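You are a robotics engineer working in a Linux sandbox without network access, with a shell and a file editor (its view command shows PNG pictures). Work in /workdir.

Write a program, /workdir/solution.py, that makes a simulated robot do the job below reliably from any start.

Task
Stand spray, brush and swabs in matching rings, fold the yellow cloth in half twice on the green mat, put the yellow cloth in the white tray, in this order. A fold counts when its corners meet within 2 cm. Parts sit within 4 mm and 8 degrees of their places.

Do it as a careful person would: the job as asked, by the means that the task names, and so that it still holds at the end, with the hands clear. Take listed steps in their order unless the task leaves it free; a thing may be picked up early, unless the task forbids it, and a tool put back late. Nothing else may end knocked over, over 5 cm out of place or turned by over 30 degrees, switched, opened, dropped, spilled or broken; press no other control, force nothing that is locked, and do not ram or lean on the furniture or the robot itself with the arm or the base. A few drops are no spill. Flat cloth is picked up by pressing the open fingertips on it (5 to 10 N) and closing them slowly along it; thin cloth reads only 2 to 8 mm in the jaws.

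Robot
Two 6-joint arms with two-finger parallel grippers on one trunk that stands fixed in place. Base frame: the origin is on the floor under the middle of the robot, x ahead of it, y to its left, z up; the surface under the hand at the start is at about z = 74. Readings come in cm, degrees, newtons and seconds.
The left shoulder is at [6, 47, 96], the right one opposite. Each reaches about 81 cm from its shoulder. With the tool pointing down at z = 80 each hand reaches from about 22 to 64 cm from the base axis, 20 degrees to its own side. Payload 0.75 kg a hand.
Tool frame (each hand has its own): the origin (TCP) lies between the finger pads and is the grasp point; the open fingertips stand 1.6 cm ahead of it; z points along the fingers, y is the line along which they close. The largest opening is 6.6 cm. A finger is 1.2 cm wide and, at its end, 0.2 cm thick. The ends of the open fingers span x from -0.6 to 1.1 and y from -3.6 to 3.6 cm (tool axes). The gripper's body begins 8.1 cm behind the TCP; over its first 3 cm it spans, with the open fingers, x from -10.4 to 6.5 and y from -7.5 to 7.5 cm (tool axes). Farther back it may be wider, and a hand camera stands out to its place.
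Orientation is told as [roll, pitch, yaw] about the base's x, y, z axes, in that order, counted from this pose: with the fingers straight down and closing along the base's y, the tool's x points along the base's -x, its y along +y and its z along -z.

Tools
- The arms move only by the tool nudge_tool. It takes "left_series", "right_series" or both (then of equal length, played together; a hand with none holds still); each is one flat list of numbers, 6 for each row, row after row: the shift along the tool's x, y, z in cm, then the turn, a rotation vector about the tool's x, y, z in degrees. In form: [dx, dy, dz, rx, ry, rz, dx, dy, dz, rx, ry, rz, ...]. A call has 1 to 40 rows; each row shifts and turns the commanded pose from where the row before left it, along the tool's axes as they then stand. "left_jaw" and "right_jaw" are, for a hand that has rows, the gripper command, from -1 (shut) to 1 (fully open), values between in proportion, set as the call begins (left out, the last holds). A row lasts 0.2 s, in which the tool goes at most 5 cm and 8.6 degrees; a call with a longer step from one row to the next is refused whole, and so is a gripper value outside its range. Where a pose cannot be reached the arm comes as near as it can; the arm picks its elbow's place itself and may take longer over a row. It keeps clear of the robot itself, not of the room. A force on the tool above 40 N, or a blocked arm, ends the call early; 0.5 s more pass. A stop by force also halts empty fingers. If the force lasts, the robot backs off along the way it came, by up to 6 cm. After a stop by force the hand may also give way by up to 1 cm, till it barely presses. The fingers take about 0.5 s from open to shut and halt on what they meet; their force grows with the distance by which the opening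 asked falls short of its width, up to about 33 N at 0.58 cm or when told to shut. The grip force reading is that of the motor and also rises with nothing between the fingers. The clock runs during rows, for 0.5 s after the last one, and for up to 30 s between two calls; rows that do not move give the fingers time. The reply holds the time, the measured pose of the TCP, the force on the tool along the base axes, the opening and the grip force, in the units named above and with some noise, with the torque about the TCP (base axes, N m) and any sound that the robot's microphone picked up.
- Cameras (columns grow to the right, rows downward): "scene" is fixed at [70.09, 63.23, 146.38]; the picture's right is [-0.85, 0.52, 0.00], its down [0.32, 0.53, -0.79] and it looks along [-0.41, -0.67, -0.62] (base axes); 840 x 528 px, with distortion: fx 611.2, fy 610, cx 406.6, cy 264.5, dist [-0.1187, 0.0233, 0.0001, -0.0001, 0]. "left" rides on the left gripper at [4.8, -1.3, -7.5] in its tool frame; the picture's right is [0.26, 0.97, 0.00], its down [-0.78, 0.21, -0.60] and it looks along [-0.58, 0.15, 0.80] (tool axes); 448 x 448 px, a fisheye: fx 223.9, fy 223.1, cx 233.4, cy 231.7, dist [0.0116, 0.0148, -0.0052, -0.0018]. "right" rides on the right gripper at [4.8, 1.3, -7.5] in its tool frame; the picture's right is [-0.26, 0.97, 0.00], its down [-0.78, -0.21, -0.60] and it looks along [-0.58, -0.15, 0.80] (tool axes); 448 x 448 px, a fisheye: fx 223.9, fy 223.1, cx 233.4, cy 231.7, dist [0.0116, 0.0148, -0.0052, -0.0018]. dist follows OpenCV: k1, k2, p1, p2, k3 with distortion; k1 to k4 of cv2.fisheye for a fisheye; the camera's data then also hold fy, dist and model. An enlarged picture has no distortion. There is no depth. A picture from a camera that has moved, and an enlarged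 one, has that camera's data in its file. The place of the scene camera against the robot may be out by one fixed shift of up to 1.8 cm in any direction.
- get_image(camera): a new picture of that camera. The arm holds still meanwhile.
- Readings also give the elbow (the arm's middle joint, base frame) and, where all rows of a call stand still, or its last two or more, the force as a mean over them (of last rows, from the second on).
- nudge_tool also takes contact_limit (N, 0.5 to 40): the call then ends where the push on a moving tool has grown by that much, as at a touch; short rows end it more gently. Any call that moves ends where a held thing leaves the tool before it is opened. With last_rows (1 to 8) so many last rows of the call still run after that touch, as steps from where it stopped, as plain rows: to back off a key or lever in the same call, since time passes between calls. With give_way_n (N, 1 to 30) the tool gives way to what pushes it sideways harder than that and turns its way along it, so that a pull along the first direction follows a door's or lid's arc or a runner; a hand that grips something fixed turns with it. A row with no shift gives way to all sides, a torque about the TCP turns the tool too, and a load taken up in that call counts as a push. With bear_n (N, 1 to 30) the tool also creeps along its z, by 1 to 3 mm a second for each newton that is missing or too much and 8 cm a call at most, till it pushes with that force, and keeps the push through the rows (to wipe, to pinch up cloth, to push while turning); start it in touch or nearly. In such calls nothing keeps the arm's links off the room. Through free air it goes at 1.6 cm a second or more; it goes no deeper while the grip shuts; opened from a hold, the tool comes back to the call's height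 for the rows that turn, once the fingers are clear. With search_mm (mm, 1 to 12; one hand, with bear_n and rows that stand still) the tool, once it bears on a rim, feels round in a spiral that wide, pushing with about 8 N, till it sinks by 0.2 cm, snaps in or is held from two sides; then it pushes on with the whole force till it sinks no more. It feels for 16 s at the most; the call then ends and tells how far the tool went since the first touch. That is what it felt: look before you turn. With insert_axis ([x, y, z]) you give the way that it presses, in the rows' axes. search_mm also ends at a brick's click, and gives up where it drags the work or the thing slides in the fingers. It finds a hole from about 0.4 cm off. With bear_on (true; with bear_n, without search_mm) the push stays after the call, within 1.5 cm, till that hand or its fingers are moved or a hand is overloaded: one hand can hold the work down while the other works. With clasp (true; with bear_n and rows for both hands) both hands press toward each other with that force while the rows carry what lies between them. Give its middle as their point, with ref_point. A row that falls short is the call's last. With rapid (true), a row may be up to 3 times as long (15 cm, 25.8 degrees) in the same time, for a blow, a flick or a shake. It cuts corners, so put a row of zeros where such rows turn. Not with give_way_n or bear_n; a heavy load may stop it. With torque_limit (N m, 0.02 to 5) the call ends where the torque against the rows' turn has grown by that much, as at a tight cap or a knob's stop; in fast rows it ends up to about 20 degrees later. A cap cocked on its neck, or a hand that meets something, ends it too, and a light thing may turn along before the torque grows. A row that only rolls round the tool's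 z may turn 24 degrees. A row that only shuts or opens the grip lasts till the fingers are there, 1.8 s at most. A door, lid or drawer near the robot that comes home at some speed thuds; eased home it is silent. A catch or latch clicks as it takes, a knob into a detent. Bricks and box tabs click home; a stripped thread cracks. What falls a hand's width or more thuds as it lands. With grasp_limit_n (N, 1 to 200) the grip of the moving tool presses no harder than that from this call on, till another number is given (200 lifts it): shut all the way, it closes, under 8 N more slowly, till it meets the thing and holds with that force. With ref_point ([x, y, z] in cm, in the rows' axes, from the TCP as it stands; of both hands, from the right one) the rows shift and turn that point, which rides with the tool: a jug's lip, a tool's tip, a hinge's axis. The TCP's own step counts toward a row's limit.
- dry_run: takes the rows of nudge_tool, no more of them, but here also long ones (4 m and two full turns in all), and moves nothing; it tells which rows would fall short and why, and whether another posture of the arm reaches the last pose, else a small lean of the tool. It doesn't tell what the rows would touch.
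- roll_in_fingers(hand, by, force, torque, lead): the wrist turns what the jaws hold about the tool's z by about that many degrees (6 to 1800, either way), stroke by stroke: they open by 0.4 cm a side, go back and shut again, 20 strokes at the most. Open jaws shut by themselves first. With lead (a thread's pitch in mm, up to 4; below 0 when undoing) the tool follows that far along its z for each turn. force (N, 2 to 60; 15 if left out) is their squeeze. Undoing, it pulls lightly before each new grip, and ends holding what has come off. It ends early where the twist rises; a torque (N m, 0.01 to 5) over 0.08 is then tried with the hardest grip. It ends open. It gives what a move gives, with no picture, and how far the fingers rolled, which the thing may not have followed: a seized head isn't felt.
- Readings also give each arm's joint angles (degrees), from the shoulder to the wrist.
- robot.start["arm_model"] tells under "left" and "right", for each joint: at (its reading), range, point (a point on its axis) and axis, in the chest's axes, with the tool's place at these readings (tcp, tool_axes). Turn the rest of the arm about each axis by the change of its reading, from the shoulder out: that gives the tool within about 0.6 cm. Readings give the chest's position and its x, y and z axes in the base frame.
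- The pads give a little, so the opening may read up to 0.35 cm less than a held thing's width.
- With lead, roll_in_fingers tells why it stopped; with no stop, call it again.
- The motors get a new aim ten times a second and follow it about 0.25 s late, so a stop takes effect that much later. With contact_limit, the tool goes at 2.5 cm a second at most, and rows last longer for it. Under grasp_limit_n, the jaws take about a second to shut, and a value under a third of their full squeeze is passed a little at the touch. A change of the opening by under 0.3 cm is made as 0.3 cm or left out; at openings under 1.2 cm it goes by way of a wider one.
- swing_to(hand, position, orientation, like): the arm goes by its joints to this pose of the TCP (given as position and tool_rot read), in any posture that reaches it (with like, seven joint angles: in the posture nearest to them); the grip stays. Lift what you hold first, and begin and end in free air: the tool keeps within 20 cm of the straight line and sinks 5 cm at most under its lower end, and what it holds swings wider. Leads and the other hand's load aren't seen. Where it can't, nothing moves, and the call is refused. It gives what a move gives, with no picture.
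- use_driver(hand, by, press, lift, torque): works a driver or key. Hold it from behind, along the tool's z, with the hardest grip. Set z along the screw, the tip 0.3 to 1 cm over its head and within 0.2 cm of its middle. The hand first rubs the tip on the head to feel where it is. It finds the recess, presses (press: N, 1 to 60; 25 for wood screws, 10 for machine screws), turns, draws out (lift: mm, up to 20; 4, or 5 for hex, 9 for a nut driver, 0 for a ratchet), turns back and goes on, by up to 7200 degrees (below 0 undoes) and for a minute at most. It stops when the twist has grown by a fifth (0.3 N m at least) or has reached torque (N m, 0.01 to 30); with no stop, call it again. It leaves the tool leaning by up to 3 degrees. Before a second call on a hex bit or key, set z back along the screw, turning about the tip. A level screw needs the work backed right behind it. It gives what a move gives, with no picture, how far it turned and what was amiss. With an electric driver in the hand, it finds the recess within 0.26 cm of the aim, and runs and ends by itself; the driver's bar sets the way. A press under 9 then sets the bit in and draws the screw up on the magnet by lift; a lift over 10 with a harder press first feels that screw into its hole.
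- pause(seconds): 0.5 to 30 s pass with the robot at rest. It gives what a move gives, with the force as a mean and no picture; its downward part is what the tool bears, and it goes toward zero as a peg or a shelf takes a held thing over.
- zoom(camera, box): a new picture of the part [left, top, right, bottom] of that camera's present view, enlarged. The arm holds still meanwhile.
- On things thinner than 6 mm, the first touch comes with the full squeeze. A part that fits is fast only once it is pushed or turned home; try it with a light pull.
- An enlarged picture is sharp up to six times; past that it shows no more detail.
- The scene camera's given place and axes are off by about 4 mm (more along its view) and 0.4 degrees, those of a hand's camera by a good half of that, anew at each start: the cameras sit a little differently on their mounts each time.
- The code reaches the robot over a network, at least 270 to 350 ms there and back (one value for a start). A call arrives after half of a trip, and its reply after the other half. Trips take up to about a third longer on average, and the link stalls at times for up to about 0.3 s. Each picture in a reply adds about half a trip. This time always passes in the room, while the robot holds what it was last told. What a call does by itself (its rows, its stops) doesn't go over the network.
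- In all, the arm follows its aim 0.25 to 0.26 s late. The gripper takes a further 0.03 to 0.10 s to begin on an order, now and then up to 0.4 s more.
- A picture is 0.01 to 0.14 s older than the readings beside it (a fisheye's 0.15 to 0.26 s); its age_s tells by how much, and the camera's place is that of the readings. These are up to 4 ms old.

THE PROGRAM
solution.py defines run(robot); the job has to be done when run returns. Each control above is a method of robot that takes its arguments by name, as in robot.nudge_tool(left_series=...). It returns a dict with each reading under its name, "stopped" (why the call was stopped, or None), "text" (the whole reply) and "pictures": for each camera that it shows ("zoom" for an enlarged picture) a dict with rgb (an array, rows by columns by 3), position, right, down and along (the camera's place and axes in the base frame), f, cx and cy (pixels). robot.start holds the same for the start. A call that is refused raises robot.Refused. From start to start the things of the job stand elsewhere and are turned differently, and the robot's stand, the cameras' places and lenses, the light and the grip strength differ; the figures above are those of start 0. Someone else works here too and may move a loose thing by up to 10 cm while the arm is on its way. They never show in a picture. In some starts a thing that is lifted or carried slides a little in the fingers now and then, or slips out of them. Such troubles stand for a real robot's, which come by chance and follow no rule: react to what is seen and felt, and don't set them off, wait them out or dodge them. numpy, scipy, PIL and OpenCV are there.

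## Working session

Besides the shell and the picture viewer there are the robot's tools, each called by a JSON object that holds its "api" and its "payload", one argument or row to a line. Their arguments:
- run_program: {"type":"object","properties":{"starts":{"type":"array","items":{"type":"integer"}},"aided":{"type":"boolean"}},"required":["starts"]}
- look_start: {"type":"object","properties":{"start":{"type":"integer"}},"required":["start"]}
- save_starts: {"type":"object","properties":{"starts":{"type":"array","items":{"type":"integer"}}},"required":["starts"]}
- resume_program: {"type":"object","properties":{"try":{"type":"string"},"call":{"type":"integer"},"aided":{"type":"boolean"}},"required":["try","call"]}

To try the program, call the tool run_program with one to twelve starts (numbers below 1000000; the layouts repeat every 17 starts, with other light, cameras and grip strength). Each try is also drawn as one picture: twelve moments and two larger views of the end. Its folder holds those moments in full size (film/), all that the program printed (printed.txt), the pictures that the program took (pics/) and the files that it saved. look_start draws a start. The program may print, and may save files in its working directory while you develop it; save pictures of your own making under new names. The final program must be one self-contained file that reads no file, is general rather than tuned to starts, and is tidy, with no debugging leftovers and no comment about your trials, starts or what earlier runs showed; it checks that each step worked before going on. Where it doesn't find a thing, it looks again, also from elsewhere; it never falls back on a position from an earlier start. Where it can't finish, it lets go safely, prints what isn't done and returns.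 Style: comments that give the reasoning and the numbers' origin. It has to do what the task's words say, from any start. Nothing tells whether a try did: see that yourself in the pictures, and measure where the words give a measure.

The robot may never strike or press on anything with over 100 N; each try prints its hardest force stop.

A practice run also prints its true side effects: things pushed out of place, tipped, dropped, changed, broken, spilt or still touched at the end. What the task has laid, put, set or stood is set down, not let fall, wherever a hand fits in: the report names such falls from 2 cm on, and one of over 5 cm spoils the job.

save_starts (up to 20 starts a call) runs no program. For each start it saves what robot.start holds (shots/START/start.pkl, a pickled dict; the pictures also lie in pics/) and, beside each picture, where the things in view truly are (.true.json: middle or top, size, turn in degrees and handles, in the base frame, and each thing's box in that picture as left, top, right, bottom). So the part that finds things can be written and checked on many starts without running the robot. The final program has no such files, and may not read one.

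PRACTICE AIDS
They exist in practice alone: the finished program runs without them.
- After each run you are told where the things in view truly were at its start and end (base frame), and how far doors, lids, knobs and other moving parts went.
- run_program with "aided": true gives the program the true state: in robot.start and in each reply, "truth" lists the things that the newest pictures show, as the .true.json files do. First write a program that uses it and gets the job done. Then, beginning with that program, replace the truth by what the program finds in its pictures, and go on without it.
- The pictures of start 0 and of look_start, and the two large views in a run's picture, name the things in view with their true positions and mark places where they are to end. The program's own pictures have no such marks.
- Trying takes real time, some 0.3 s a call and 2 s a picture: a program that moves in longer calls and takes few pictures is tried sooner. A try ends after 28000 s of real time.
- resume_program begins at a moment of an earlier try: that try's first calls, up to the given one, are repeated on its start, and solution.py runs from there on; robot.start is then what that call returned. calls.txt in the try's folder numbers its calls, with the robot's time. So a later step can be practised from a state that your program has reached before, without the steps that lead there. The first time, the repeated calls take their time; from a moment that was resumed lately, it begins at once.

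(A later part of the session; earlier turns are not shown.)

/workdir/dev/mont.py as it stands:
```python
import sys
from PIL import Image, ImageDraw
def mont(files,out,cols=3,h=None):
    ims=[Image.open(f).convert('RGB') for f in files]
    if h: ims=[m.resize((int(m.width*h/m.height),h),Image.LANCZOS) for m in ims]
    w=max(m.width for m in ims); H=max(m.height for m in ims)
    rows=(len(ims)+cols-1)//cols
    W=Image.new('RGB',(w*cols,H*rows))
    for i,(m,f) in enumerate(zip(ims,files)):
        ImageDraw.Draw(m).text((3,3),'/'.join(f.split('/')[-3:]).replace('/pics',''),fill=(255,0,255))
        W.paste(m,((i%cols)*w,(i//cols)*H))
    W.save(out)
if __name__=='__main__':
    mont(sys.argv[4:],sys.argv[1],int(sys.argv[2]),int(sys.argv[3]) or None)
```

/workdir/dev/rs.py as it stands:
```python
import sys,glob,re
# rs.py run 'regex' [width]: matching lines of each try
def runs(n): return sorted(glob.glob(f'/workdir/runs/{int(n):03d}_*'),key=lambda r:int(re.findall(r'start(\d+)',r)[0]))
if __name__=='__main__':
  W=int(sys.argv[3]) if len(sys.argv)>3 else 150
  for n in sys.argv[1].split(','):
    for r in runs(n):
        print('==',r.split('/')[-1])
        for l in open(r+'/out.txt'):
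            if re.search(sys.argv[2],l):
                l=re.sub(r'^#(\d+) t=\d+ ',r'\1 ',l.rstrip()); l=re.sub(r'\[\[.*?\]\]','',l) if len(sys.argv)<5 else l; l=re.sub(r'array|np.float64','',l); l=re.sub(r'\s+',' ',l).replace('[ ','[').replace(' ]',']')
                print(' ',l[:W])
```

{"api": "run_program", "payload": {
  "starts": [0,24,38,59,81,87,112,134,139,162,175,199],
  "aided": true
}}

```text
start 0: the program ran to its end; ended at 102 s after 80 calls; force stops 0; side effects: none; picture: runs/016_start0/film.png
truly, at the start (base frame, cm): screen spray middle [61.4, -45.0, 79.6], turned 40.0 degrees; dust brush middle [69.0, -16.5, 78.2], turned 88.0 degrees; swab tube middle [67.9, -31.0, 78.0], turned -88.0 degrees; yellow cloth middle [46.0, 7.0, 74.3], its own corners [[27.6, 22.0, 74.3], [31.1, -10.2, 74.3], [63.3, -7.4, 74.3], [59.8, 24.8, 74.3]], 100% lying open; green mat top [47.3, 8.0, 74.2], turned 90.0 degrees; white tray top [39.1, -25.0, 74.4], turned 90.0 degrees; battery cell middle [34.8, -43.0, 75.5], turned -90.0 degrees; battery cell middle [38.8, -43.0, 75.5], turned 90.0 degrees; white tray middle [41.8, -25.0, 75.7], turned -90.0 degrees; battery cell middle [42.8, -43.0, 75.5], turned 90.0 degrees; battery cell middle [46.8, -43.0, 75.5], turned -90.0 degrees; cell rest middle [44.8, -43.0, 74.5], turned -90.0 degrees; battery cell middle [50.8, -43.0, 75.5], turned -90.0 degrees; battery cell middle [54.8, -43.0, 75.5], turned 90.0 degrees; lower battery shell middle [44.8, -64.0, 74.6], turned -90.0 degrees
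truly, at the end (base frame, cm): screen spray middle [61.4, -45.0, 79.6], turned 40.0 degrees; dust brush middle [69.0, -16.5, 78.2], turned 88.0 degrees; swab tube middle [67.9, -31.0, 78.0], turned -88.0 degrees; yellow cloth middle [35.2, 4.5, 74.5], its own corners [[27.2, 20.4, 74.3], [29.3, -11.5, 74.3], [28.4, -11.1, 74.5], [27.5, 19.1, 75.7]], 52% lying open; green mat top [47.3, 8.0, 74.2], turned 90.0 degrees; white tray top [39.1, -25.0, 74.4], turned 90.0 degrees; white tray middle [41.8, -25.0, 75.7], turned -90.0 degrees; battery cell middle [34.8, -43.0, 75.5], turned -90.0 degrees; battery cell middle [38.8, -43.0, 75.5], turned 90.0 degrees; battery cell middle [42.8, -43.0, 75.5], turned 90.0 degrees; cell rest middle [44.8, -43.0, 74.5], turned -90.0 degrees; battery cell middle [46.8, -43.0, 75.5], turned -90.0 degrees; battery cell middle [50.8, -43.0, 75.5], turned -90.0 degrees; battery cell middle [54.8, -43.0, 75.5], turned 90.0 degrees

start 24: the program ran to its end; ended at 106 s after 77 calls; force stops 0; side effects: none; picture: runs/016_start24/film.png
truly, at the start (base frame, cm): screen spray middle [67.1, -28.9, 79.6], turned -89.0 degrees; dust brush middle [61.1, -39.8, 78.2], turned 88.0 degrees; swab tube middle [60.5, -25.8, 78.0], turned -92.0 degrees; yellow cloth middle [49.2, 7.8, 74.3], its own corners [[32.6, 24.6, 74.3], [32.7, -7.7, 74.3], [65.0, -8.3, 74.3], [64.9, 24.0, 74.3]], 100% lying open; green mat top [47.3, 8.0, 74.2], turned 90.0 degrees; white tray top [39.1, -25.0, 74.4], turned 90.0 degrees; minus contact middle [35.6, -83.1, 75.5], turned -90.0 degrees; bridge contact middle [42.2, -83.1, 75.5], turned -90.0 degrees; contact rest middle [44.8, -85.5, 74.5], turned -90.0 degrees; lower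 battery shell middle [44.8, -64.0, 74.6], turned -90.0 degrees; white tray middle [41.8, -25.0, 75.7], turned -90.0 degrees; upper battery shell middle [56.3, -64.0, 74.7], turned -90.0 degrees; battery cell middle [34.8, -43.0, 75.5], turned -90.0 degrees; battery cell middle [38.8, -43.0, 75.5], turned 90.0 degrees
truly, at the end (base frame, cm): screen spray middle [67.1, -28.9, 79.6], turned -89.0 degrees; dust brush middle [61.1, -39.8, 78.2], turned 88.0 degrees; swab tube middle [60.5, -25.8, 78.0], turned -92.0 degrees; yellow cloth middle [32.6, 6.5, 74.8], its own corners [[28.2, 21.1, 74.3], [29.3, -11.2, 74.3], [22.6, -6.7, 72.8], [25.0, 24.0, 74.1]], 54% lying open; green mat top [47.3, 8.0, 74.2], turned 90.0 degrees; white tray top [39.1, -25.0, 74.4], turned 90.0 degrees; white tray middle [41.8, -25.0, 75.7], turned -90.0 degrees; battery cell middle [34.8, -43.0, 75.5], turned -90.0 degrees; battery cell middle [38.8, -43.0, 75.5], turned 90.0 degrees; battery cell middle [42.8, -43.0, 75.5], turned 90.0 degrees; port board middle [48.8, 58.8, 75.6], turned -90.0 degrees; cell rest middle [44.8, -43.0, 74.5], turned -90.0 degrees; battery cell middle [46.8, -43.0, 75.5], turned -90.0 degrees

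start 38: the program ran to its end; ended at 105 s after 78 calls; force stops 0; side effects: none; picture: runs/016_start38/film.png
truly, at the start (base frame, cm): screen spray middle [63.7, -40.5, 79.6], turned -136.0 degrees; dust brush middle [59.7, -25.6, 78.2], turned -145.0 degrees; swab tube middle [68.8, -22.5, 78.0], turned -136.0 degrees; yellow cloth middle [47.5, 6.2, 74.3], its own corners [[29.7, 21.9, 74.3], [32.0, -10.4, 74.3], [64.2, -8.8, 74.3], [62.0, 23.4, 74.3]], 100% lying open; green mat top [47.3, 3.0, 74.2], turned 90.0 degrees; white tray top [39.1, -30.0, 74.4], turned 90.0 degrees; minus contact middle [35.6, -88.1, 75.5], turned -90.0 degrees; bridge contact middle [42.2, -88.1, 75.5], turned -90.0 degrees; lower battery shell middle [44.8, -69.0, 74.6], turned -90.0 degrees; contact rest middle [44.8, -90.5, 74.5], turned -90.0 degrees; battery cell middle [34.8, -48.0, 75.5], turned -90.0 degrees; upper battery shell middle [56.3, -69.0, 74.7], turned -90.0 degrees; battery cell middle [38.8, -48.0, 75.5], turned 90.0 degrees; battery cell middle [42.8, -48.0, 75.5], turned 90.0 degrees; cell rest middle [44.8, -48.0, 74.5], turned -90.0 degrees
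truly, at the end (base frame, cm): screen spray middle [63.7, -40.5, 79.6], turned -136.0 degrees; dust brush middle [59.7, -25.6, 78.2], turned -145.0 degrees; swab tube middle [68.8, -22.5, 78.0], turned -136.0 degrees; yellow cloth middle [36.0, 0.8, 74.5], its own corners [[27.1, 16.7, 74.3], [28.7, -15.3, 74.3], [31.3, -12.4, 74.5], [29.5, 14.5, 74.9]], 51% lying open; green mat top [47.3, 3.0, 74.2], turned 90.0 degrees; white tray top [39.1, -30.0, 74.4], turned 90.0 degrees; white tray middle [41.8, -30.0, 75.7], turned -90.0 degrees; battery cell middle [34.8, -48.0, 75.5], turned -90.0 degrees; battery cell middle [38.8, -48.0, 75.5], turned 90.0 degrees; battery cell middle [42.8, -48.0, 75.5], turned 90.0 degrees; cell rest middle [44.8, -48.0, 74.5], turned -90.0 degrees; battery cell middle [46.8, -48.0, 75.5], turned -90.0 degrees; battery cell middle [50.8, -48.0, 75.5], turned -90.0 degrees; battery cell middle [54.8, -48.0, 75.5], turned 90.0 degrees; port board middle [48.8, 53.8, 75.6], turned -90.0 degrees

start 59: the program ran to its end; ended at 43 s after 34 calls; force stops 0; side effects: polish cloth is still touched; picture: runs/016_start59/film.png
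truly, at the start (base frame, cm): screen spray middle [59.1, -27.2, 79.6], turned 175.0 degrees; dust brush middle [71.4, -20.6, 78.2], turned 16.0 degrees; swab tube middle [63.7, -17.4, 78.0], turned 33.0 degrees; yellow cloth middle [46.0, 5.9, 74.3], its own corners [[28.0, 21.3, 74.3], [30.7, -10.9, 74.3], [62.9, -8.9, 74.3], [60.3, 23.3, 74.3]], 100% lying open; green mat top [47.3, 8.0, 74.2], turned 90.0 degrees; white tray top [39.1, -25.0, 74.4], turned 90.0 degrees; white tray middle [41.8, -25.0, 75.7], turned -90.0 degrees; battery cell middle [38.8, -43.0, 75.5], turned 90.0 degrees; battery cell middle [34.8, -43.0, 75.5], turned -90.0 degrees; battery cell middle [42.8, -43.0, 75.5], turned 90.0 degrees; battery cell middle [46.8, -43.0, 75.5], turned -90.0 degrees; cell rest middle [44.8, -43.0, 74.5], turned -90.0 degrees; battery cell middle [50.8, -43.0, 75.5], turned -90.0 degrees; battery cell middle [54.8, -43.0, 75.5], turned 90.0 degrees; lower battery shell middle [44.8, -64.0, 74.6], turned -90.0 degrees; upper battery shell middle [56.3, -64.0, 74.7], turned -90.0 degrees
truly, at the end (base frame, cm): screen spray middle [59.1, -27.2, 79.6], turned 175.0 degrees; dust brush middle [71.4, -20.6, 78.2], turned 16.0 degrees; swab tube middle [63.8, -17.4, 78.0], turned 32.0 degrees; yellow cloth middle [45.8, 5.8, 74.3], its own corners [[28.4, 21.5, 74.4], [30.1, -10.7, 74.3], [62.0, -9.0, 74.3], [58.4, 20.7, 75.4]], 100% lying open; green mat top [47.3, 8.0, 74.2], turned 90.0 degrees; white tray top [39.1, -25.0, 74.4], turned 90.0 degrees; white tray middle [41.8, -25.0, 75.7], turned -90.0 degrees; battery cell middle [54.8, -43.0, 75.5], turned 90.0 degrees; battery cell middle [50.8, -43.0, 75.5], turned -90.0 degrees; battery cell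 middle [46.8, -43.0, 75.5], turned -90.0 degrees; loudspeaker middle [54.7, 58.8, 75.7], turned -90.0 degrees; cell rest middle [44.8, -43.0, 74.5], turned -90.0 degrees; port board middle [48.8, 58.8, 75.6], turned -90.0 degrees; battery cell middle [42.8, -43.0, 75.5], turned 90.0 degrees; battery cell middle [38.8, -43.0, 75.5], turned 90.0 degrees; vibration motor middle [54.7, 62.8, 75.7], turned -90.0 degrees

start 81: the program ran to its end; ended at 98 s after 79 calls; force stops 0; side effects: none; picture: runs/016_start81/film.png
truly, at the start (base frame, cm): screen spray middle [66.5, -18.5, 79.6], turned 165.0 degrees; dust brush middle [65.7, -30.4, 78.2], turned -76.0 degrees; swab tube middle [60.9, -41.2, 78.0], turned 7.0 degrees; yellow cloth middle [45.7, 5.7, 74.3], its own corners [[27.6, 21.0, 74.3], [30.5, -11.2, 74.3], [62.7, -9.0, 74.3], [59.8, 23.2, 74.3]], 100% lying open; green mat top [47.3, 8.0, 74.2], turned 90.0 degrees; white tray top [39.1, -25.0, 74.4], turned 90.0 degrees; white tray middle [41.8, -25.0, 75.7], turned -90.0 degrees; battery cell middle [34.8, -43.0, 75.5], turned -90.0 degrees; battery cell middle [38.8, -43.0, 75.5], turned 90.0 degrees; battery cell middle [42.8, -43.0, 75.5], turned 90.0 degrees; battery cell middle [46.8, -43.0, 75.5], turned -90.0 degrees; cell rest middle [44.8, -43.0, 74.5], turned -90.0 degrees; battery cell middle [50.8, -43.0, 75.5], turned -90.0 degrees; battery cell middle [54.8, -43.0, 75.5], turned 90.0 degrees
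truly, at the end (base frame, cm): screen spray middle [66.5, -18.5, 79.6], turned 165.0 degrees; dust brush middle [65.7, -30.4, 78.2], turned -76.0 degrees; swab tube middle [60.9, -41.2, 78.0], turned 7.0 degrees; yellow cloth middle [37.6, 5.1, 74.4], its own corners [[28.1, 20.9, 74.3], [30.6, -11.3, 74.3], [30.9, -10.7, 74.7], [30.1, 20.6, 74.7]], 52% lying open; green mat top [47.3, 8.0, 74.2], turned 90.0 degrees; white tray top [39.1, -25.0, 74.4], turned 90.0 degrees; white tray middle [41.8, -25.0, 75.7], turned -90.0 degrees; battery cell middle [34.8, -43.0, 75.5], turned -90.0 degrees; battery cell middle [38.8, -43.0, 75.5], turned 90.0 degrees; battery cell middle [42.8, -43.0, 75.5], turned 90.0 degrees; cell rest middle [44.8, -43.0, 74.5], turned -90.0 degrees; battery cell middle [46.8, -43.0, 75.5], turned -90.0 degrees; battery cell middle [50.8, -43.0, 75.5], turned -90.0 degrees; battery cell middle [54.8, -43.0, 75.5], turned 90.0 degrees; port board middle [48.8, 58.8, 75.6], turned -90.0 degrees

start 87: the program ran to its end; ended at 43 s after 34 calls; force stops 0; side effects: polish cloth is still touched; picture: runs/016_start87/film.png
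truly, at the start (base frame, cm): screen spray middle [71.4, -23.9, 79.6], turned 0.0 degrees; dust brush middle [58.7, -35.9, 78.2], turned -178.0 degrees; swab tube middle [58.8, -26.3, 78.0], turned -145.0 degrees; yellow cloth middle [50.5, -1.5, 74.3], its own corners [[31.9, 13.1, 74.3], [35.9, -18.9, 74.3], [68.0, -15.5, 74.3], [64.0, 16.5, 74.3]], 100% lying open; green mat top [47.3, -2.0, 74.2], turned 90.0 degrees; white tray top [39.1, -35.0, 74.4], turned 90.0 degrees; white tray middle [41.8, -35.0, 75.7], turned -90.0 degrees; battery cell middle [38.8, -53.0, 75.5], turned 90.0 degrees; battery cell middle [42.8, -53.0, 75.5], turned 90.0 degrees; battery cell middle [34.8, -53.0, 75.5], turned -90.0 degrees; battery cell middle [46.8, -53.0, 75.5], turned -90.0 degrees; cell rest middle [44.8, -53.0, 74.5], turned -90.0 degrees; battery cell middle [50.8, -53.0, 75.5], turned -90.0 degrees; battery cell middle [54.8, -53.0, 75.5], turned 90.0 degrees
truly, at the end (base frame, cm): screen spray middle [71.4, -23.9, 79.6], turned 0.0 degrees; dust brush middle [58.7, -35.9, 78.2], turned -178.0 degrees; swab tube middle [58.8, -26.3, 78.0], turned -145.0 degrees; yellow cloth middle [46.8, -2.9, 74.3], its own corners [[32.1, 15.4, 74.3], [28.8, -16.8, 74.3], [60.4, -20.2, 74.3], [62.2, 9.9, 74.5]], 100% lying open; green mat top [47.3, -2.0, 74.2], turned 90.0 degrees; white tray top [39.1, -35.0, 74.4], turned 90.0 degrees; white tray middle [41.8, -35.0, 75.7], turned -90.0 degrees; battery cell middle [54.8, -53.0, 75.5], turned 90.0 degrees; battery cell middle [46.8, -53.0, 75.5], turned -90.0 degrees; cell rest middle [44.8, -53.0, 74.5], turned -90.0 degrees; battery cell middle [42.8, -53.0, 75.5], turned 90.0 degrees; battery cell middle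 [34.8, -53.0, 75.5], turned -90.0 degrees

start 112: the program ran to its end; ended at 48 s after 35 calls; force stops 0; side effects: polish cloth is still touched; picture: runs/016_start112/film.png
truly, at the start (base frame, cm): screen spray middle [68.1, -14.7, 79.6], turned 152.0 degrees; dust brush middle [72.3, -28.3, 78.2], turned -13.0 degrees; swab tube middle [62.2, -30.9, 78.0], turned -96.0 degrees; yellow cloth middle [45.4, 7.4, 74.3], its own corners [[27.6, 23.0, 74.3], [29.9, -9.2, 74.3], [62.2, -7.5, 74.3], [59.8, 24.7, 74.3]], 100% lying open; green mat top [47.3, 8.0, 74.2], turned 90.0 degrees; white tray top [39.1, -25.0, 74.4], turned 90.0 degrees; minus contact middle [35.6, -83.1, 75.5], turned -90.0 degrees; bridge contact middle [42.2, -83.1, 75.5], turned -90.0 degrees; contact rest middle [44.8, -85.5, 74.5], turned -90.0 degrees; lower battery shell middle [44.8, -64.0, 74.6], turned -90.0 degrees; upper battery shell middle [56.3, -64.0, 74.7], turned -90.0 degrees; white tray middle [41.8, -25.0, 75.7], turned -90.0 degrees
truly, at the end (base frame, cm): screen spray middle [68.1, -14.7, 79.6], turned 152.0 degrees; dust brush middle [72.3, -28.3, 78.2], turned -13.0 degrees; swab tube middle [62.2, -30.9, 78.0], turned -96.0 degrees; yellow cloth middle [44.8, 6.2, 74.3], its own corners [[27.3, 21.1, 74.3], [29.6, -10.8, 74.3], [61.4, -8.4, 74.3], [57.8, 21.9, 74.8]], 100% lying open; green mat top [47.3, 8.0, 74.2], turned 90.0 degrees; white tray top [39.1, -25.0, 74.4], turned 90.0 degrees; white tray middle [41.8, -25.0, 75.7], turned -90.0 degrees; battery cell middle [54.8, -43.0, 75.5], turned 90.0 degrees; battery cell middle [50.8, -43.0, 75.5], turned -90.0 degrees; loudspeaker middle [54.7, 58.8, 75.7], turned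 -90.0 degrees; battery cell middle [46.8, -43.0, 75.5], turned -90.0 degrees; port board middle [48.8, 58.8, 75.6], turned -90.0 degrees; cell rest middle [44.8, -43.0, 74.5], turned -90.0 degrees; module rest middle [53.3, 63.0, 74.7], turned -90.0 degrees; battery cell middle [34.8, -43.0, 75.5], turned -90.0 degrees; phone battery middle [48.7, 65.4, 75.7], turned -90.0 degrees

start 134: the program ran to its end; ended at 43 s after 35 calls; force stops 0; side effects: polish cloth is still touched; picture: runs/016_start134/film.png
truly, at the start (base frame, cm): screen spray middle [65.6, -42.1, 79.6], turned 99.0 degrees; dust brush middle [62.4, -29.7, 78.2], turned -149.0 degrees; swab tube middle [59.4, -42.3, 78.0], turned 51.0 degrees; yellow cloth middle [46.4, 0.3, 74.3], its own corners [[29.2, 16.6, 74.3], [30.3, -15.7, 74.3], [62.6, -15.3, 74.3], [61.5, 17.0, 74.3]], 100% lying open; green mat top [47.3, -2.0, 74.2], turned 90.0 degrees; white tray top [39.1, -35.0, 74.4], turned 90.0 degrees; white tray middle [41.8, -35.0, 75.7], turned -90.0 degrees; battery cell middle [34.8, -53.0, 75.5], turned -90.0 degrees; battery cell middle [38.8, -53.0, 75.5], turned 90.0 degrees; battery cell middle [42.8, -53.0, 75.5], turned 90.0 degrees; battery cell middle [46.8, -53.0, 75.5], turned -90.0 degrees; cell rest middle [44.8, -53.0, 74.5], turned -90.0 degrees; battery cell middle [50.8, -53.0, 75.5], turned -90.0 degrees; battery cell middle [54.8, -53.0, 75.5], turned 90.0 degrees
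truly, at the end (base frame, cm): screen spray middle [65.6, -42.1, 79.6], turned 99.0 degrees; dust brush middle [62.4, -29.7, 78.2], turned -149.0 degrees; swab tube middle [59.4, -42.3, 78.0], turned 51.0 degrees; yellow cloth middle [45.2, -0.5, 74.3], its own corners [[28.7, 16.4, 74.3], [28.6, -16.0, 74.3], [60.8, -16.6, 74.3], [59.1, 13.4, 75.6]], 100% lying open; green mat top [47.3, -2.0, 74.2], turned 90.0 degrees; white tray middle [41.8, -35.0, 75.7], turned -90.0 degrees; loudspeaker middle [54.7, 48.8, 75.7], turned -90.0 degrees; battery cell middle [54.8, -53.0, 75.5], turned 90.0 degrees; battery cell middle [50.8, -53.0, 75.5], turned -90.0 degrees; battery cell middle [46.8, -53.0, 75.5], turned -90.0 degrees; vibration motor middle [54.7, 52.8, 75.7], turned -90.0 degrees; cell rest middle [44.8, -53.0, 74.5], turned -90.0 degrees; module rest middle [53.3, 53.0, 74.7], turned -90.0 degrees; battery cell middle [42.8, -53.0, 75.5], turned 90.0 degrees; battery cell middle [38.8, -53.0, 75.5], turned 90.0 degrees; battery cell middle [34.8, -53.0, 75.5], turned -90.0 degrees

start 139: the program ran to its end; ended at 104 s after 79 calls; force stops 0; side effects: none; picture: runs/016_start139/film.png
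truly, at the start (base frame, cm): screen spray middle [63.0, -22.0, 79.6], turned 85.0 degrees; dust brush middle [58.3, -20.8, 78.2], turned 3.0 degrees; swab tube middle [67.3, -28.1, 78.0], turned 127.0 degrees; yellow cloth middle [45.0, 7.6, 74.3], its own corners [[26.7, 22.7, 74.3], [30.0, -9.4, 74.3], [62.2, -6.9, 74.3], [58.9, 25.3, 74.3]], 100% lying open; green mat top [47.3, 8.0, 74.2], turned 90.0 degrees; white tray top [39.1, -25.0, 74.4], turned 90.0 degrees; white tray middle [41.8, -25.0, 75.7], turned -90.0 degrees; battery cell middle [34.8, -43.0, 75.5], turned -90.0 degrees; battery cell middle [38.8, -43.0, 75.5], turned 90.0 degrees; battery cell middle [42.8, -43.0, 75.5], turned 90.0 degrees; battery cell middle [46.8, -43.0, 75.5], turned -90.0 degrees; cell rest middle [44.8, -43.0, 74.5], turned -90.0 degrees; battery cell middle [50.8, -43.0, 75.5], turned -90.0 degrees; battery cell middle [54.8, -43.0, 75.5], turned 90.0 degrees
truly, at the end (base frame, cm): screen spray middle [63.0, -22.0, 79.6], turned 85.0 degrees; dust brush middle [58.3, -20.8, 78.2], turned 3.0 degrees; swab tube middle [67.3, -28.1, 78.0], turned 127.0 degrees; yellow cloth middle [35.5, 5.3, 74.4], its own corners [[25.9, 20.8, 74.3], [29.5, -11.3, 74.3], [29.0, -10.2, 74.9], [28.0, 20.5, 75.7]], 52% lying open; green mat top [47.3, 8.0, 74.2], turned 90.0 degrees; white tray top [39.1, -25.0, 74.4], turned 90.0 degrees; white tray middle [41.8, -25.0, 75.7], turned -90.0 degrees; battery cell middle [34.8, -43.0, 75.5], turned -90.0 degrees; battery cell middle [38.8, -43.0, 75.5], turned 90.0 degrees; battery cell middle [42.8, -43.0, 75.5], turned 90.0 degrees; cell rest middle [44.8, -43.0, 74.5], turned -90.0 degrees; battery cell middle [46.8, -43.0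, 75.5], turned -90.0 degrees; battery cell middle [50.8, -43.0, 75.5], turned -90.0 degrees; battery cell middle [54.8, -43.0, 75.5], turned 90.0 degrees

start 162: the program ran to its end; ended at 101 s after 79 calls; force stops 0; side effects: none; picture: runs/016_start162/film.png
truly, at the start (base frame, cm): screen spray middle [60.0, -22.8, 79.6], turned 149.0 degrees; dust brush middle [60.8, -35.2, 78.2], turned -93.0 degrees; swab tube middle [68.4, -33.7, 78.0], turned -13.0 degrees; yellow cloth middle [45.0, 10.9, 74.3], its own corners [[26.7, 25.9, 74.3], [30.1, -6.2, 74.3], [62.2, -3.5, 74.3], [58.8, 28.6, 74.3]], 100% lying open; green mat top [47.3, 8.0, 74.2], turned 90.0 degrees; white tray top [39.1, -25.0, 74.4], turned 90.0 degrees; white tray middle [41.8, -25.0, 75.7], turned -90.0 degrees; battery cell middle [38.8, -43.0, 75.5], turned 90.0 degrees; battery cell middle [34.8, -43.0, 75.5], turned -90.0 degrees; battery cell middle [42.8, -43.0, 75.5], turned 90.0 degrees; battery cell middle [46.8, -43.0, 75.5], turned -90.0 degrees; cell rest middle [44.8, -43.0, 74.5], turned -90.0 degrees; battery cell middle [50.8, -43.0, 75.5], turned -90.0 degrees; battery cell middle [54.8, -43.0, 75.5], turned 90.0 degrees
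truly, at the end (base frame, cm): screen spray middle [60.0, -22.8, 79.6], turned 149.0 degrees; dust brush middle [60.8, -35.2, 78.2], turned -93.0 degrees; swab tube middle [68.4, -33.7, 78.0], turned -13.0 degrees; yellow cloth middle [35.9, 6.2, 74.6], its own corners [[27.0, 21.2, 74.3], [29.5, -10.5, 74.3], [29.8, -9.6, 74.6], [29.1, 19.9, 75.0]], 49% lying open; green mat top [47.3, 8.0, 74.2], turned 90.0 degrees; white tray top [39.1, -25.0, 74.4], turned 90.0 degrees; white tray middle [41.8, -25.0, 75.7], turned -90.0 degrees; battery cell middle [34.8, -43.0, 75.5], turned -90.0 degrees; battery cell middle [38.8, -43.0, 75.5], turned 90.0 degrees; battery cell middle [42.8, -43.0, 75.5], turned 90.0 degrees; cell rest middle [44.8, -43.0, 74.5], turned -90.0 degrees; battery cell middle [46.8, -43.0, 75.5], turned -90.0 degrees; battery cell middle [50.8, -43.0, 75.5], turned -90.0 degrees; battery cell middle [54.8, -43.0, 75.5], turned 90.0 degrees

start 175: the program ran to its end; ended at 98 s after 77 calls; force stops 0; side effects: none; picture: runs/016_start175/film.png
truly, at the start (base frame, cm): screen spray middle [72.9, -24.1, 79.6], turned 88.0 degrees; dust brush middle [60.4, -28.3, 78.2], turned -36.0 degrees; swab tube middle [61.7, -41.7, 78.0], turned 133.0 degrees; yellow cloth middle [48.7, -3.0, 74.3], its own corners [[29.2, 10.5, 74.3], [35.2, -21.3, 74.3], [67.0, -16.0, 74.3], [61.1, 15.8, 74.3]], 100% lying open; green mat top [47.3, -2.0, 74.2], turned 90.0 degrees; white tray top [39.1, -35.0, 74.4], turned 90.0 degrees; white tray middle [41.8, -35.0, 75.7], turned -90.0 degrees; battery cell middle [34.8, -53.0, 75.5], turned -90.0 degrees; battery cell middle [38.8, -53.0, 75.5], turned 90.0 degrees; battery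 cell middle [42.8, -53.0, 75.5], turned 90.0 degrees; battery cell middle [46.8, -53.0, 75.5], turned -90.0 degrees; cell rest middle [44.8, -53.0, 74.5], turned -90.0 degrees; battery cell middle [50.8, -53.0, 75.5], turned -90.0 degrees; battery cell middle [54.8, -53.0, 75.5], turned 90.0 degrees
truly, at the end (base frame, cm): screen spray middle [72.9, -24.1, 79.6], turned 88.0 degrees; dust brush middle [60.4, -28.3, 78.2], turned -36.0 degrees; swab tube middle [61.7, -41.7, 78.0], turned 133.0 degrees; yellow cloth middle [36.7, -0.8, 74.5], its own corners [[28.5, 15.3, 74.4], [29.7, -17.0, 74.3], [28.8, -15.4, 75.7], [31.4, 13.7, 75.5]], 52% lying open; green mat top [47.3, -2.0, 74.2], turned 90.0 degrees; white tray top [39.1, -35.0, 74.4], turned 90.0 degrees; white tray middle [41.8, -35.0, 75.7], turned -90.0 degrees; battery cell middle [34.8, -53.0, 75.5], turned -90.0 degrees; battery cell middle [38.8, -53.0, 75.5], turned 90.0 degrees; battery cell middle [42.8, -53.0, 75.5], turned 90.0 degrees; port board middle [48.8, 48.8, 75.6], turned -90.0 degrees; cell rest middle [44.8, -53.0, 74.5], turned -90.0 degrees; battery cell middle [46.8, -53.0, 75.5], turned -90.0 degrees; battery cell middle [50.8, -53.0, 75.5], turned -90.0 degrees; loudspeaker middle [54.7, 48.8, 75.7], turned -90.0 degrees

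start 199: the program ran to its end; ended at 108 s after 78 calls; force stops 0; side effects: none; picture: runs/016_start199/film.png
truly, at the start (base frame, cm): screen spray middle [67.5, -30.7, 79.6], turned 66.0 degrees; dust brush middle [62.2, -31.6, 78.2], turned 88.0 degrees; swab tube middle [62.9, -17.7, 78.0], turned 175.0 degrees; yellow cloth middle [49.0, 7.6, 74.3], its own corners [[30.0, 21.7, 74.3], [34.9, -10.2, 74.3], [66.9, -6.0, 74.3], [62.0, 26.0, 74.3]], 100% lying open; green mat top [47.3, 8.0, 74.2], turned 90.0 degrees; white tray top [39.1, -25.0, 74.4], turned 90.0 degrees; battery cell middle [38.8, -43.0, 75.5], turned 90.0 degrees; battery cell middle [42.8, -43.0, 75.5], turned 90.0 degrees; battery cell middle [34.8, -43.0, 75.5], turned -90.0 degrees; white tray middle [41.8, -25.0, 75.7], turned -90.0 degrees; battery cell middle [46.8, -43.0, 75.5], turned -90.0 degrees; cell rest middle [44.8, -43.0, 74.5], turned -90.0 degrees; battery cell middle [50.8, -43.0, 75.5], turned -90.0 degrees; battery cell middle [54.8, -43.0, 75.5], turned 90.0 degrees; lower battery shell middle [44.8, -64.0, 74.6], turned -90.0 degrees
truly, at the end (base frame, cm): screen spray middle [67.5, -30.7, 79.6], turned 66.0 degrees; dust brush middle [62.2, -31.6, 78.2], turned 88.0 degrees; swab tube middle [62.9, -17.7, 78.0], turned 175.0 degrees; yellow cloth middle [36.8, 4.3, 74.4], its own corners [[28.6, 20.7, 74.3], [29.2, -11.6, 74.3], [29.2, -11.3, 74.8], [30.4, 19.0, 75.3]], 52% lying open; green mat top [47.3, 8.0, 74.2], turned 90.0 degrees; white tray top [39.1, -25.0, 74.4], turned 90.0 degrees; white tray middle [41.8, -25.0, 75.7], turned -90.0 degrees; battery cell middle [34.8, -43.0, 75.5], turned -90.0 degrees; battery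 cell middle [38.8, -43.0, 75.5], turned 90.0 degrees; battery cell middle [42.8, -43.0, 75.5], turned 90.0 degrees; cell rest middle [44.8, -43.0, 74.5], turned -90.0 degrees; battery cell middle [46.8, -43.0, 75.5], turned -90.0 degrees; battery cell middle [50.8, -43.0, 75.5], turned -90.0 degrees; battery cell middle [54.8, -43.0, 75.5], turned 90.0 degrees
```

```bash
cd /workdir; python3 dev/rs.py 16 'phi|PINCHED|FOLD|  end \[|  open|shift|moved|TROUB|  at|off' 260 k | sed -E 's/ \[\[.*\]\] top/ top/; s/dB.*//' | cut -c1-150; cut -c1-200 runs/016_start134/out.txt | tail -32
```

```text
== 016_start0
  0 {'phi': 48, 'd': 3.0, 'H': 11.5, 'p': 0.7, 'te': 0, 'iron': 'pin'}
  20 off [-0.13 1.33 0.]
  31 PINCHED [('left', 0, 0.19, ([0.48, 0.03, 1.04])), ('right', 20, 0.17, ([1.06, -0.01, 0.69]))]
  35 shift [[0.0, 0.0, 0.0], [0.5, 0.0, 0.0]]
  43 at [0.17 0.07 -0.04] [0.2 0.04 0.25]
  47 end top 76.3 dL [2.1 -2.2 1.] dR [1.6 2.8 1.1] 
  53 open top 75.7 dL [0.9 -2.3 1.4] dR [-0.9 1.1 0.3] 
  72 FOLD1 top 75.7 dL [0.2 -1.3 1.3] dR [-1.2 0.5 0.1] 
  72 shift [[0.0, 0.0, 0.0], [0.0, 0.0, 0.0]]
  80 moved [[0.0, 0.0, 0.0], [0.0, 0.0, 0.0], [0.3, -0.1, 0.1], [0.1, 0.0, 0.1]]
== 016_start24
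  0 {'phi': 48, 'd': 3.0, 'H': 11.5, 'p': 0.7, 'te': 0, 'iron': 'skim'}
  19 off [0.55 0.95 0.]
  29 PINCHED [('left', 4, 0.12, ([0.87, 0.05, 0.58])), ('right', 20, 0.15, ([1.32, 0.23, 0.63]))]
  33 shift [[0.3, 0.0, 0.0], [0.4, -0.1, 0.0]]
  41 at [0.04 0.03 -0.17] [0.56 0.15 0.4]
  45 end top 76.0 dL [2.5 -1.9 1.1] dR [2.5 2.5 1.4] 
  51 open top 76.2 dL [1.5 -2.2 1.9] dR [3.3 1. 1.6] 
  68 FOLD1 top 77.8 dL [-2.3 1.9 1.3] dR [-2.8 4.8 1.8] 
  68 shift [[0.0, 0.0, 0.0], [0.1, 0.0, 0.0]]
  77 moved [[0.0, 0.0, 0.0], [0.0, 0.0, 0.0], [-4.2, -0.2, -1.8], [-1.0, 0.3, -0.7]]
== 016_start38
  0 {'phi': 48, 'd': 3.0, 'H': 11.5, 'p': 0.7, 'te': 0, 'iron': 'ski'}
  19 off [-0.45 1.68 0.]
  30 PINCHED [('left', 0, 0.15, ([1.13, 0.01, 1.28])), ('right', 16, 0.15, ([0.65, 0.12, 0.98]))]
  34 shift [[0.0, 0.0, 0.0], [0.4, 0.0, 0.0]]
  42 at [0.04 0.07 0.1] [-0.11 -0.06 0.23]
  46 end top 76.2 dL [2.4 -2.1 0.2] dR [1.9 2. 0.4] 
  52 open top 75.8 dL [2. -2.3 0.6] dR [2. 3. 0.1] 
  68 FOLD1 top 75.8 dL [2. -2.3 0.6] dR [2. 3. 0.1] 
  68 shift [[0.0, 0.0, 0.0], [0.0, -0.1, 0.0]]
  78 moved [[0.1, 0.0, 0.0], [0.0, 0.0, 0.0], [0.6, -0.1, 0.1], [0.5, 0.1, 0.0]]
== 016_start59
  0 {'phi': 48, 'd': 3.0, 'H': 11.5, 'p': 0.7, 'te': 0, 'iron': 'rub'}
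  19 off [1.15 1.75 0.]
  30 PINCHED [('left', 0, 0.18, ([0.63, 0.01, 0.59])), ('right', 26, 0.0, ([0.56, 0.08, 0.73]))]
== 016_start81
  0 {'phi': 48, 'd': 2.2, 'H': 11.5, 'p': 0.7, 'te': 0, 'iron': 'pin'}
  20 off [0.6 1.4 0.]
  31 PINCHED [('left', 2, 0.15, ([0.49, -0.06, 0.37])), ('right', 24, 0.15, ([0.64, -0.15, 0.08]))]
  35 shift [[0.7, 0.2, 0.0], [0.8, 0.0, 0.0]]
  43 at [0.07 0.02 0.03] [0.03 -0.06 0.01]
  47 end top 75.8 dL [1.5 -2. 1.3] dR [1.1 1.9 0.6] 
  53 open top 75.7 dL [0.9 -0.9 0.6] dR [0.4 1.1 0.9] 
  71 FOLD1 top 75.6 dL [1.1 -0.9 0.4] dR [0.3 0.6 0.4] 
  71 shift [[0.0, 0.0, 0.0], [0.1, 0.0, 0.0]]
  79 moved [[0.0, 0.0, 0.0], [0.0, 0.0, 0.0], [0.0, 0.0, 0.0], [0.9, 0.6, 0.0]]
== 016_start87
  0 {'phi': 48, 'd': 2.2, 'H': 11.5, 'p': 0.7, 'te': 0, 'iron': 'skim'}
  19 off [1.77 -2.21 0.]
  30 PINCHED [('left', 26, 0.15, ([0.5 , -0.3 , 0.11])), ('right', 4, 0.0, ([0.62, -0.23, 0.72]))]
== 016_start112
  0 {'phi': 48, 'd': 2.2, 'H': 11.5, 'p': 0.7, 'te': 0, 'iron': 'ski'}
  20 off [0.1 2.15 0.]
  31 PINCHED [('left', 0, 0.16, ([0.34, 0.03, 0.22])), ('right', 24, 0.0, ([0.8 , 0.08, 0.41]))]
== 016_start134
  0 {'phi': 48, 'd': 2.2, 'H': 11.5, 'p': 0.7, 'te': 0, 'iron': 'rub'}
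  20 off [0.4 -0.25 0.]
  31 PINCHED [('left', 14, 0.18, ([0.63, -0.27, 1.02])), ('right', 8, 0.0, ([0.75, -0.17, 0.96]))]
== 016_start139
  0 {'phi': 48, 'd': 3.0, 'H': 11.5, 'p': 0.7, 'te': 30, 'iron': 'pin'}
  19 off [-0.95 1.95 0.]
  30 PINCHED [('left', 0, 0.19, ([0.56, 0.02, 0.41])), ('right', 24, 0.18, ([1.23, -0.12, 0.21]))]
  34 shift [[0.5, 0.1, -0.1], [0.8, 0.0, 0.0]]
  42 at [0.65 -0.06 2.72] [0.47 0.2 1.79]
  46 end top 78.5 dL [3. -2.6 3.5] dR [1.6 2.8 2.5] 
  52 open top 75.8 dL [2.6 -1.1 1.4] dR [-0.3 1.6 1.1] 
  71 FOLD1 top 75.8 dL [1.7 -0.4 1.4] dR [-0.7 1.3 0.5] 
  71 shift [[0.0, 0.0, 0.0], [0.1, 0.0, 0.0]]
  79 moved [[0.0, 0.0, 0.0], [0.0, 0.0, 0.0], [0.2, -0.2, 0.1], [0.4, 0.1, 0.0]]
== 016_start162
  0 {'phi': 48, 'd': 3.0, 'H': 11.5, 'p': 0.7, 'te': 30, 'iron': 'skim'}
  20 off [-0.97 3.32 0.]
  31 PINCHED [('left', 0, 0.24, ([0.74, 0.25, 0.44])), ('right', 24, 0.19, ([0.61, 0.07, 0.19]))]
  35 shift [[0.0, 0.0, 0.0], [0.9, -0.1, 0.0]]
  43 at [-0.05 0.01 0.06] [-0. 0.18 0.08]
  47 end top 76.7 dL [2. -3.1 1.1] dR [2.1 1.7 2.1] 
  53 open top 76.1 dL [2.1 -1.3 0.7] dR [1.1 0.8 0.5] 
  69 FOLD1 top 76.1 dL [2.1 -1.3 0.7] dR [1.1 0.8 0.5] 
  69 shift [[0.0, 0.1, 0.0], [0.0, 0.0, 0.0]]
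  79 moved [[0.0, 0.0, 0.0], [0.0, 0.0, 0.0], [-0.8, 0.1, -0.2], [0.0, 0.0, 0.0]]
== 016_start175
  0 {'phi': 48, 'd': 3.0, 'H': 11.5, 'p': 0.7, 'te': 30, 'iron': 'ski'}
  19 off [0.35 -0.64 0.]
  29 PINCHED [('left', 12, 0.22, ([0.8 , -0.12, 0.38])), ('right', 14, 0.18, ([1.27, 0.03, 0.66]))]
  33 shift [[0.8, 0.0, 0.0], [1.1, -0.2, 0.0]]
  41 at [0.52 0.09 1.7] [0.74 0.09 2.22]
  45 end top 77.5 dL [2.7 -2. 2.1] dR [2.2 2.3 3.2] 
  51 open top 76.2 dL [2.9 -1.6 1.1] dR [-0.9 1.7 1.5] 
  67 FOLD1 top 76.2 dL [2.9 -1.6 1.1] dR [-0.9 1.7 1.5] 
  67 shift [[0.0, 0.0, 0.1], [0.1, 0.0, 0.0]]
  77 moved [[0.0, 0.0, 0.0], [0.0, 0.0, 0.0], [0.0, -0.1, -0.1], [0.0, 0.0, 0.0]]
== 016_start199
  0 {'phi': 48, 'd': 3.0, 'H': 11.5, 'p': 0.7, 'te': 30, 'iron': 'rub'}
  19 off [0.4 0.3 0.]
  30 PINCHED [('left', 4, 0.21, ([1.23, -0.05, 1.14])), ('right', 18, 0.15, ([0.95, -0.14, 0.92]))]
  34 shift [[0.8, 0.4, 0.0], [0.5, 0.3, 0.0]]
  42 at [1.29 0.08 3.11] [0.78 -0.04 2.35]
  46 end top 78.8 dL [3.2 -2.2 3.7] dR [2.8 2.2 3.4] 
  52 open top 75.7 dL [1.8 -1.7 1.] dR [0.7 0.2 0.7] 
  68 FOLD1 top 75.7 dL [1.8 -1.7 1.] dR [0.7 0.2 0.7] 
  68 shift [[0.0, 0.0, 0.0], [0.1, 0.0, 0.0]]
  78 moved [[0.0, 0.0, 0.0], [0.0, 0.0, 0.0], [-0.7, 0.1, -0.2], [0.0, 0.0, 0.0]]
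#7 t=6 locate right [ 0.01  0.03 -0.03] [ 0.    0.02 -0.07] 199
#8 t=6 sheet [[28.8, 16.3], [30.0, -15.7], [62.0, -15.3], [61.0, 16.9]] [33.2 33. ] [[29.2, 16.6, 74.3], [30.3, -15.7, 74.3], [62.6, -15.3, 74.3], [61.5, 17.0, 74.3]]
#8 t=6 drag [array([-1.65, -0.02,  0.  ]), array([-2.73, -0.6 ,  0.  ])]
#10 t=10 locate left [-0.13 -0.09 -0.02] [-0.57  0.4  -1.81] 251
#11 t=10 locate right [ 0.03 -0.04  0.04] [0.07 0.01 0.25] 242
#13 t=14   touch left [-0.19 -0.17  0.15] [-1.1, 3.9, 9.3]
#13 t=14   touch right [-0.05 -0.1  -0.32] [0.8, 0.2, 2.5]
#14 t=15   touch left [-0.19 -0.15 -0.06] [2.8, -2.2, -1.1]
#14 t=15   touch right [-0.04 -0.09 -0.16] [1.6, -0.1, 12.2]
#15 t=17   dragged left [-0.07 -0.19 -0.07] [4.0, -3.3, -1.2]
#15 t=17   dragged right [ 0.13  0.3  -0.07] [5.6, 3.6, 0.3]
#18 t=21 locate left [0.13 0.17 0.23] [ 0.23 -0.49  1.92] 284
#19 t=21 locate right [ 0.06  0.1  -0.16] [-0.16  0.18 -0.24] 198
#20 t=21 sheet [[28.2, 16.3], [27.6, -15.5], [59.4, -16.9], [60.4, 15.3]] [33. 33.] [[28.4, 16.5, 74.3], [27.9, -15.7, 74.3], [60.1, -16.8, 74.3], [60.7, 15.5, 74.3]]
#20 t=21 off [ 0.4  -0.25  0.  ]
#21 t=26    text: None ['right hand out of reach, approached as far as the arm can: row 10 (row 10: the arm is stretched; short by 0.3 cm and 0.0 degrees)']
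#22 t=26 locate left [ 0.   -0.19 -0.27] [ 1.53 -0.57  1.95] 84
#23 t=26 locate right [-0.29  0.17 -0.19] [ 0.49  1.38 -0.45] 146
#23 t=26   corner None
#23 t=26   corner [0.3  0.04 0.  ]
#25 t=32   touch left [ 0.63 -0.07  0.19] [-13.3, 8.0, 9.7]
#25 t=32   touch right [ 0.08  0.17 -0.41] [-9.8, -5.3, 6.4]
#26 t=34   touch left [ 0.63 -0.06 -0.07] [9.3, -5.0, 0.9]
#26 t=34   touch right [ 0.17  0.24 -0.08] [-11.1, -4.6, 9.1]
#27 t=36   shut left 2.18 [ 1.01  0.41 -0.16] [12.7, -1.7, 3.0]
#27 t=36   shut right 2.18 [ 0.5   0.18 -0.1 ] [9.6, 3.6, 4.3]
#28 t=37   shut left 1.11 [ 0.78  0.17 -0.12] [4.4, 1.2, 1.6]
#28 t=37   shut right 1.07 [ 0.63  0.08 -0.05] [2.8, 0.7, 3.1]
#29 t=38   shut left 0.18 [ 0.44 -0.32 -0.12] [10.0, -3.4, 3.9]
#29 t=38   shut right 0.0 [ 0.81 -0.16 -0.04] [11.7, 3.5, 2.5]
#31 t=41 PINCHED [('left', 14, 0.18, array([ 0.63, -0.27,  1.02])), ('right', 8, 0.0, array([ 0.75, -0.17,  0.96]))]
#35 t=41   missed [[28.7, 16.4, 74.3], [28.6, -16.0, 74.3], [60.8, -16.6, 74.3], [59.1, 13.4, 75.5]] top 76.4 dL [30.4 -3.   1.2] dR [32.2 -0.6  0. ] dB [ 0.1 32.4  0. ] max 46.0
```

```bash
cd /workdir; python3 dev/mont.py /tmp/a.png 8 230 $(for s in 0 24 38 81 139 199; do ls runs/016_start$s/dbg_*_{up,end,open,FOLD1}_{left,right}.png | sort; done)
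```

```text
(no output)
```

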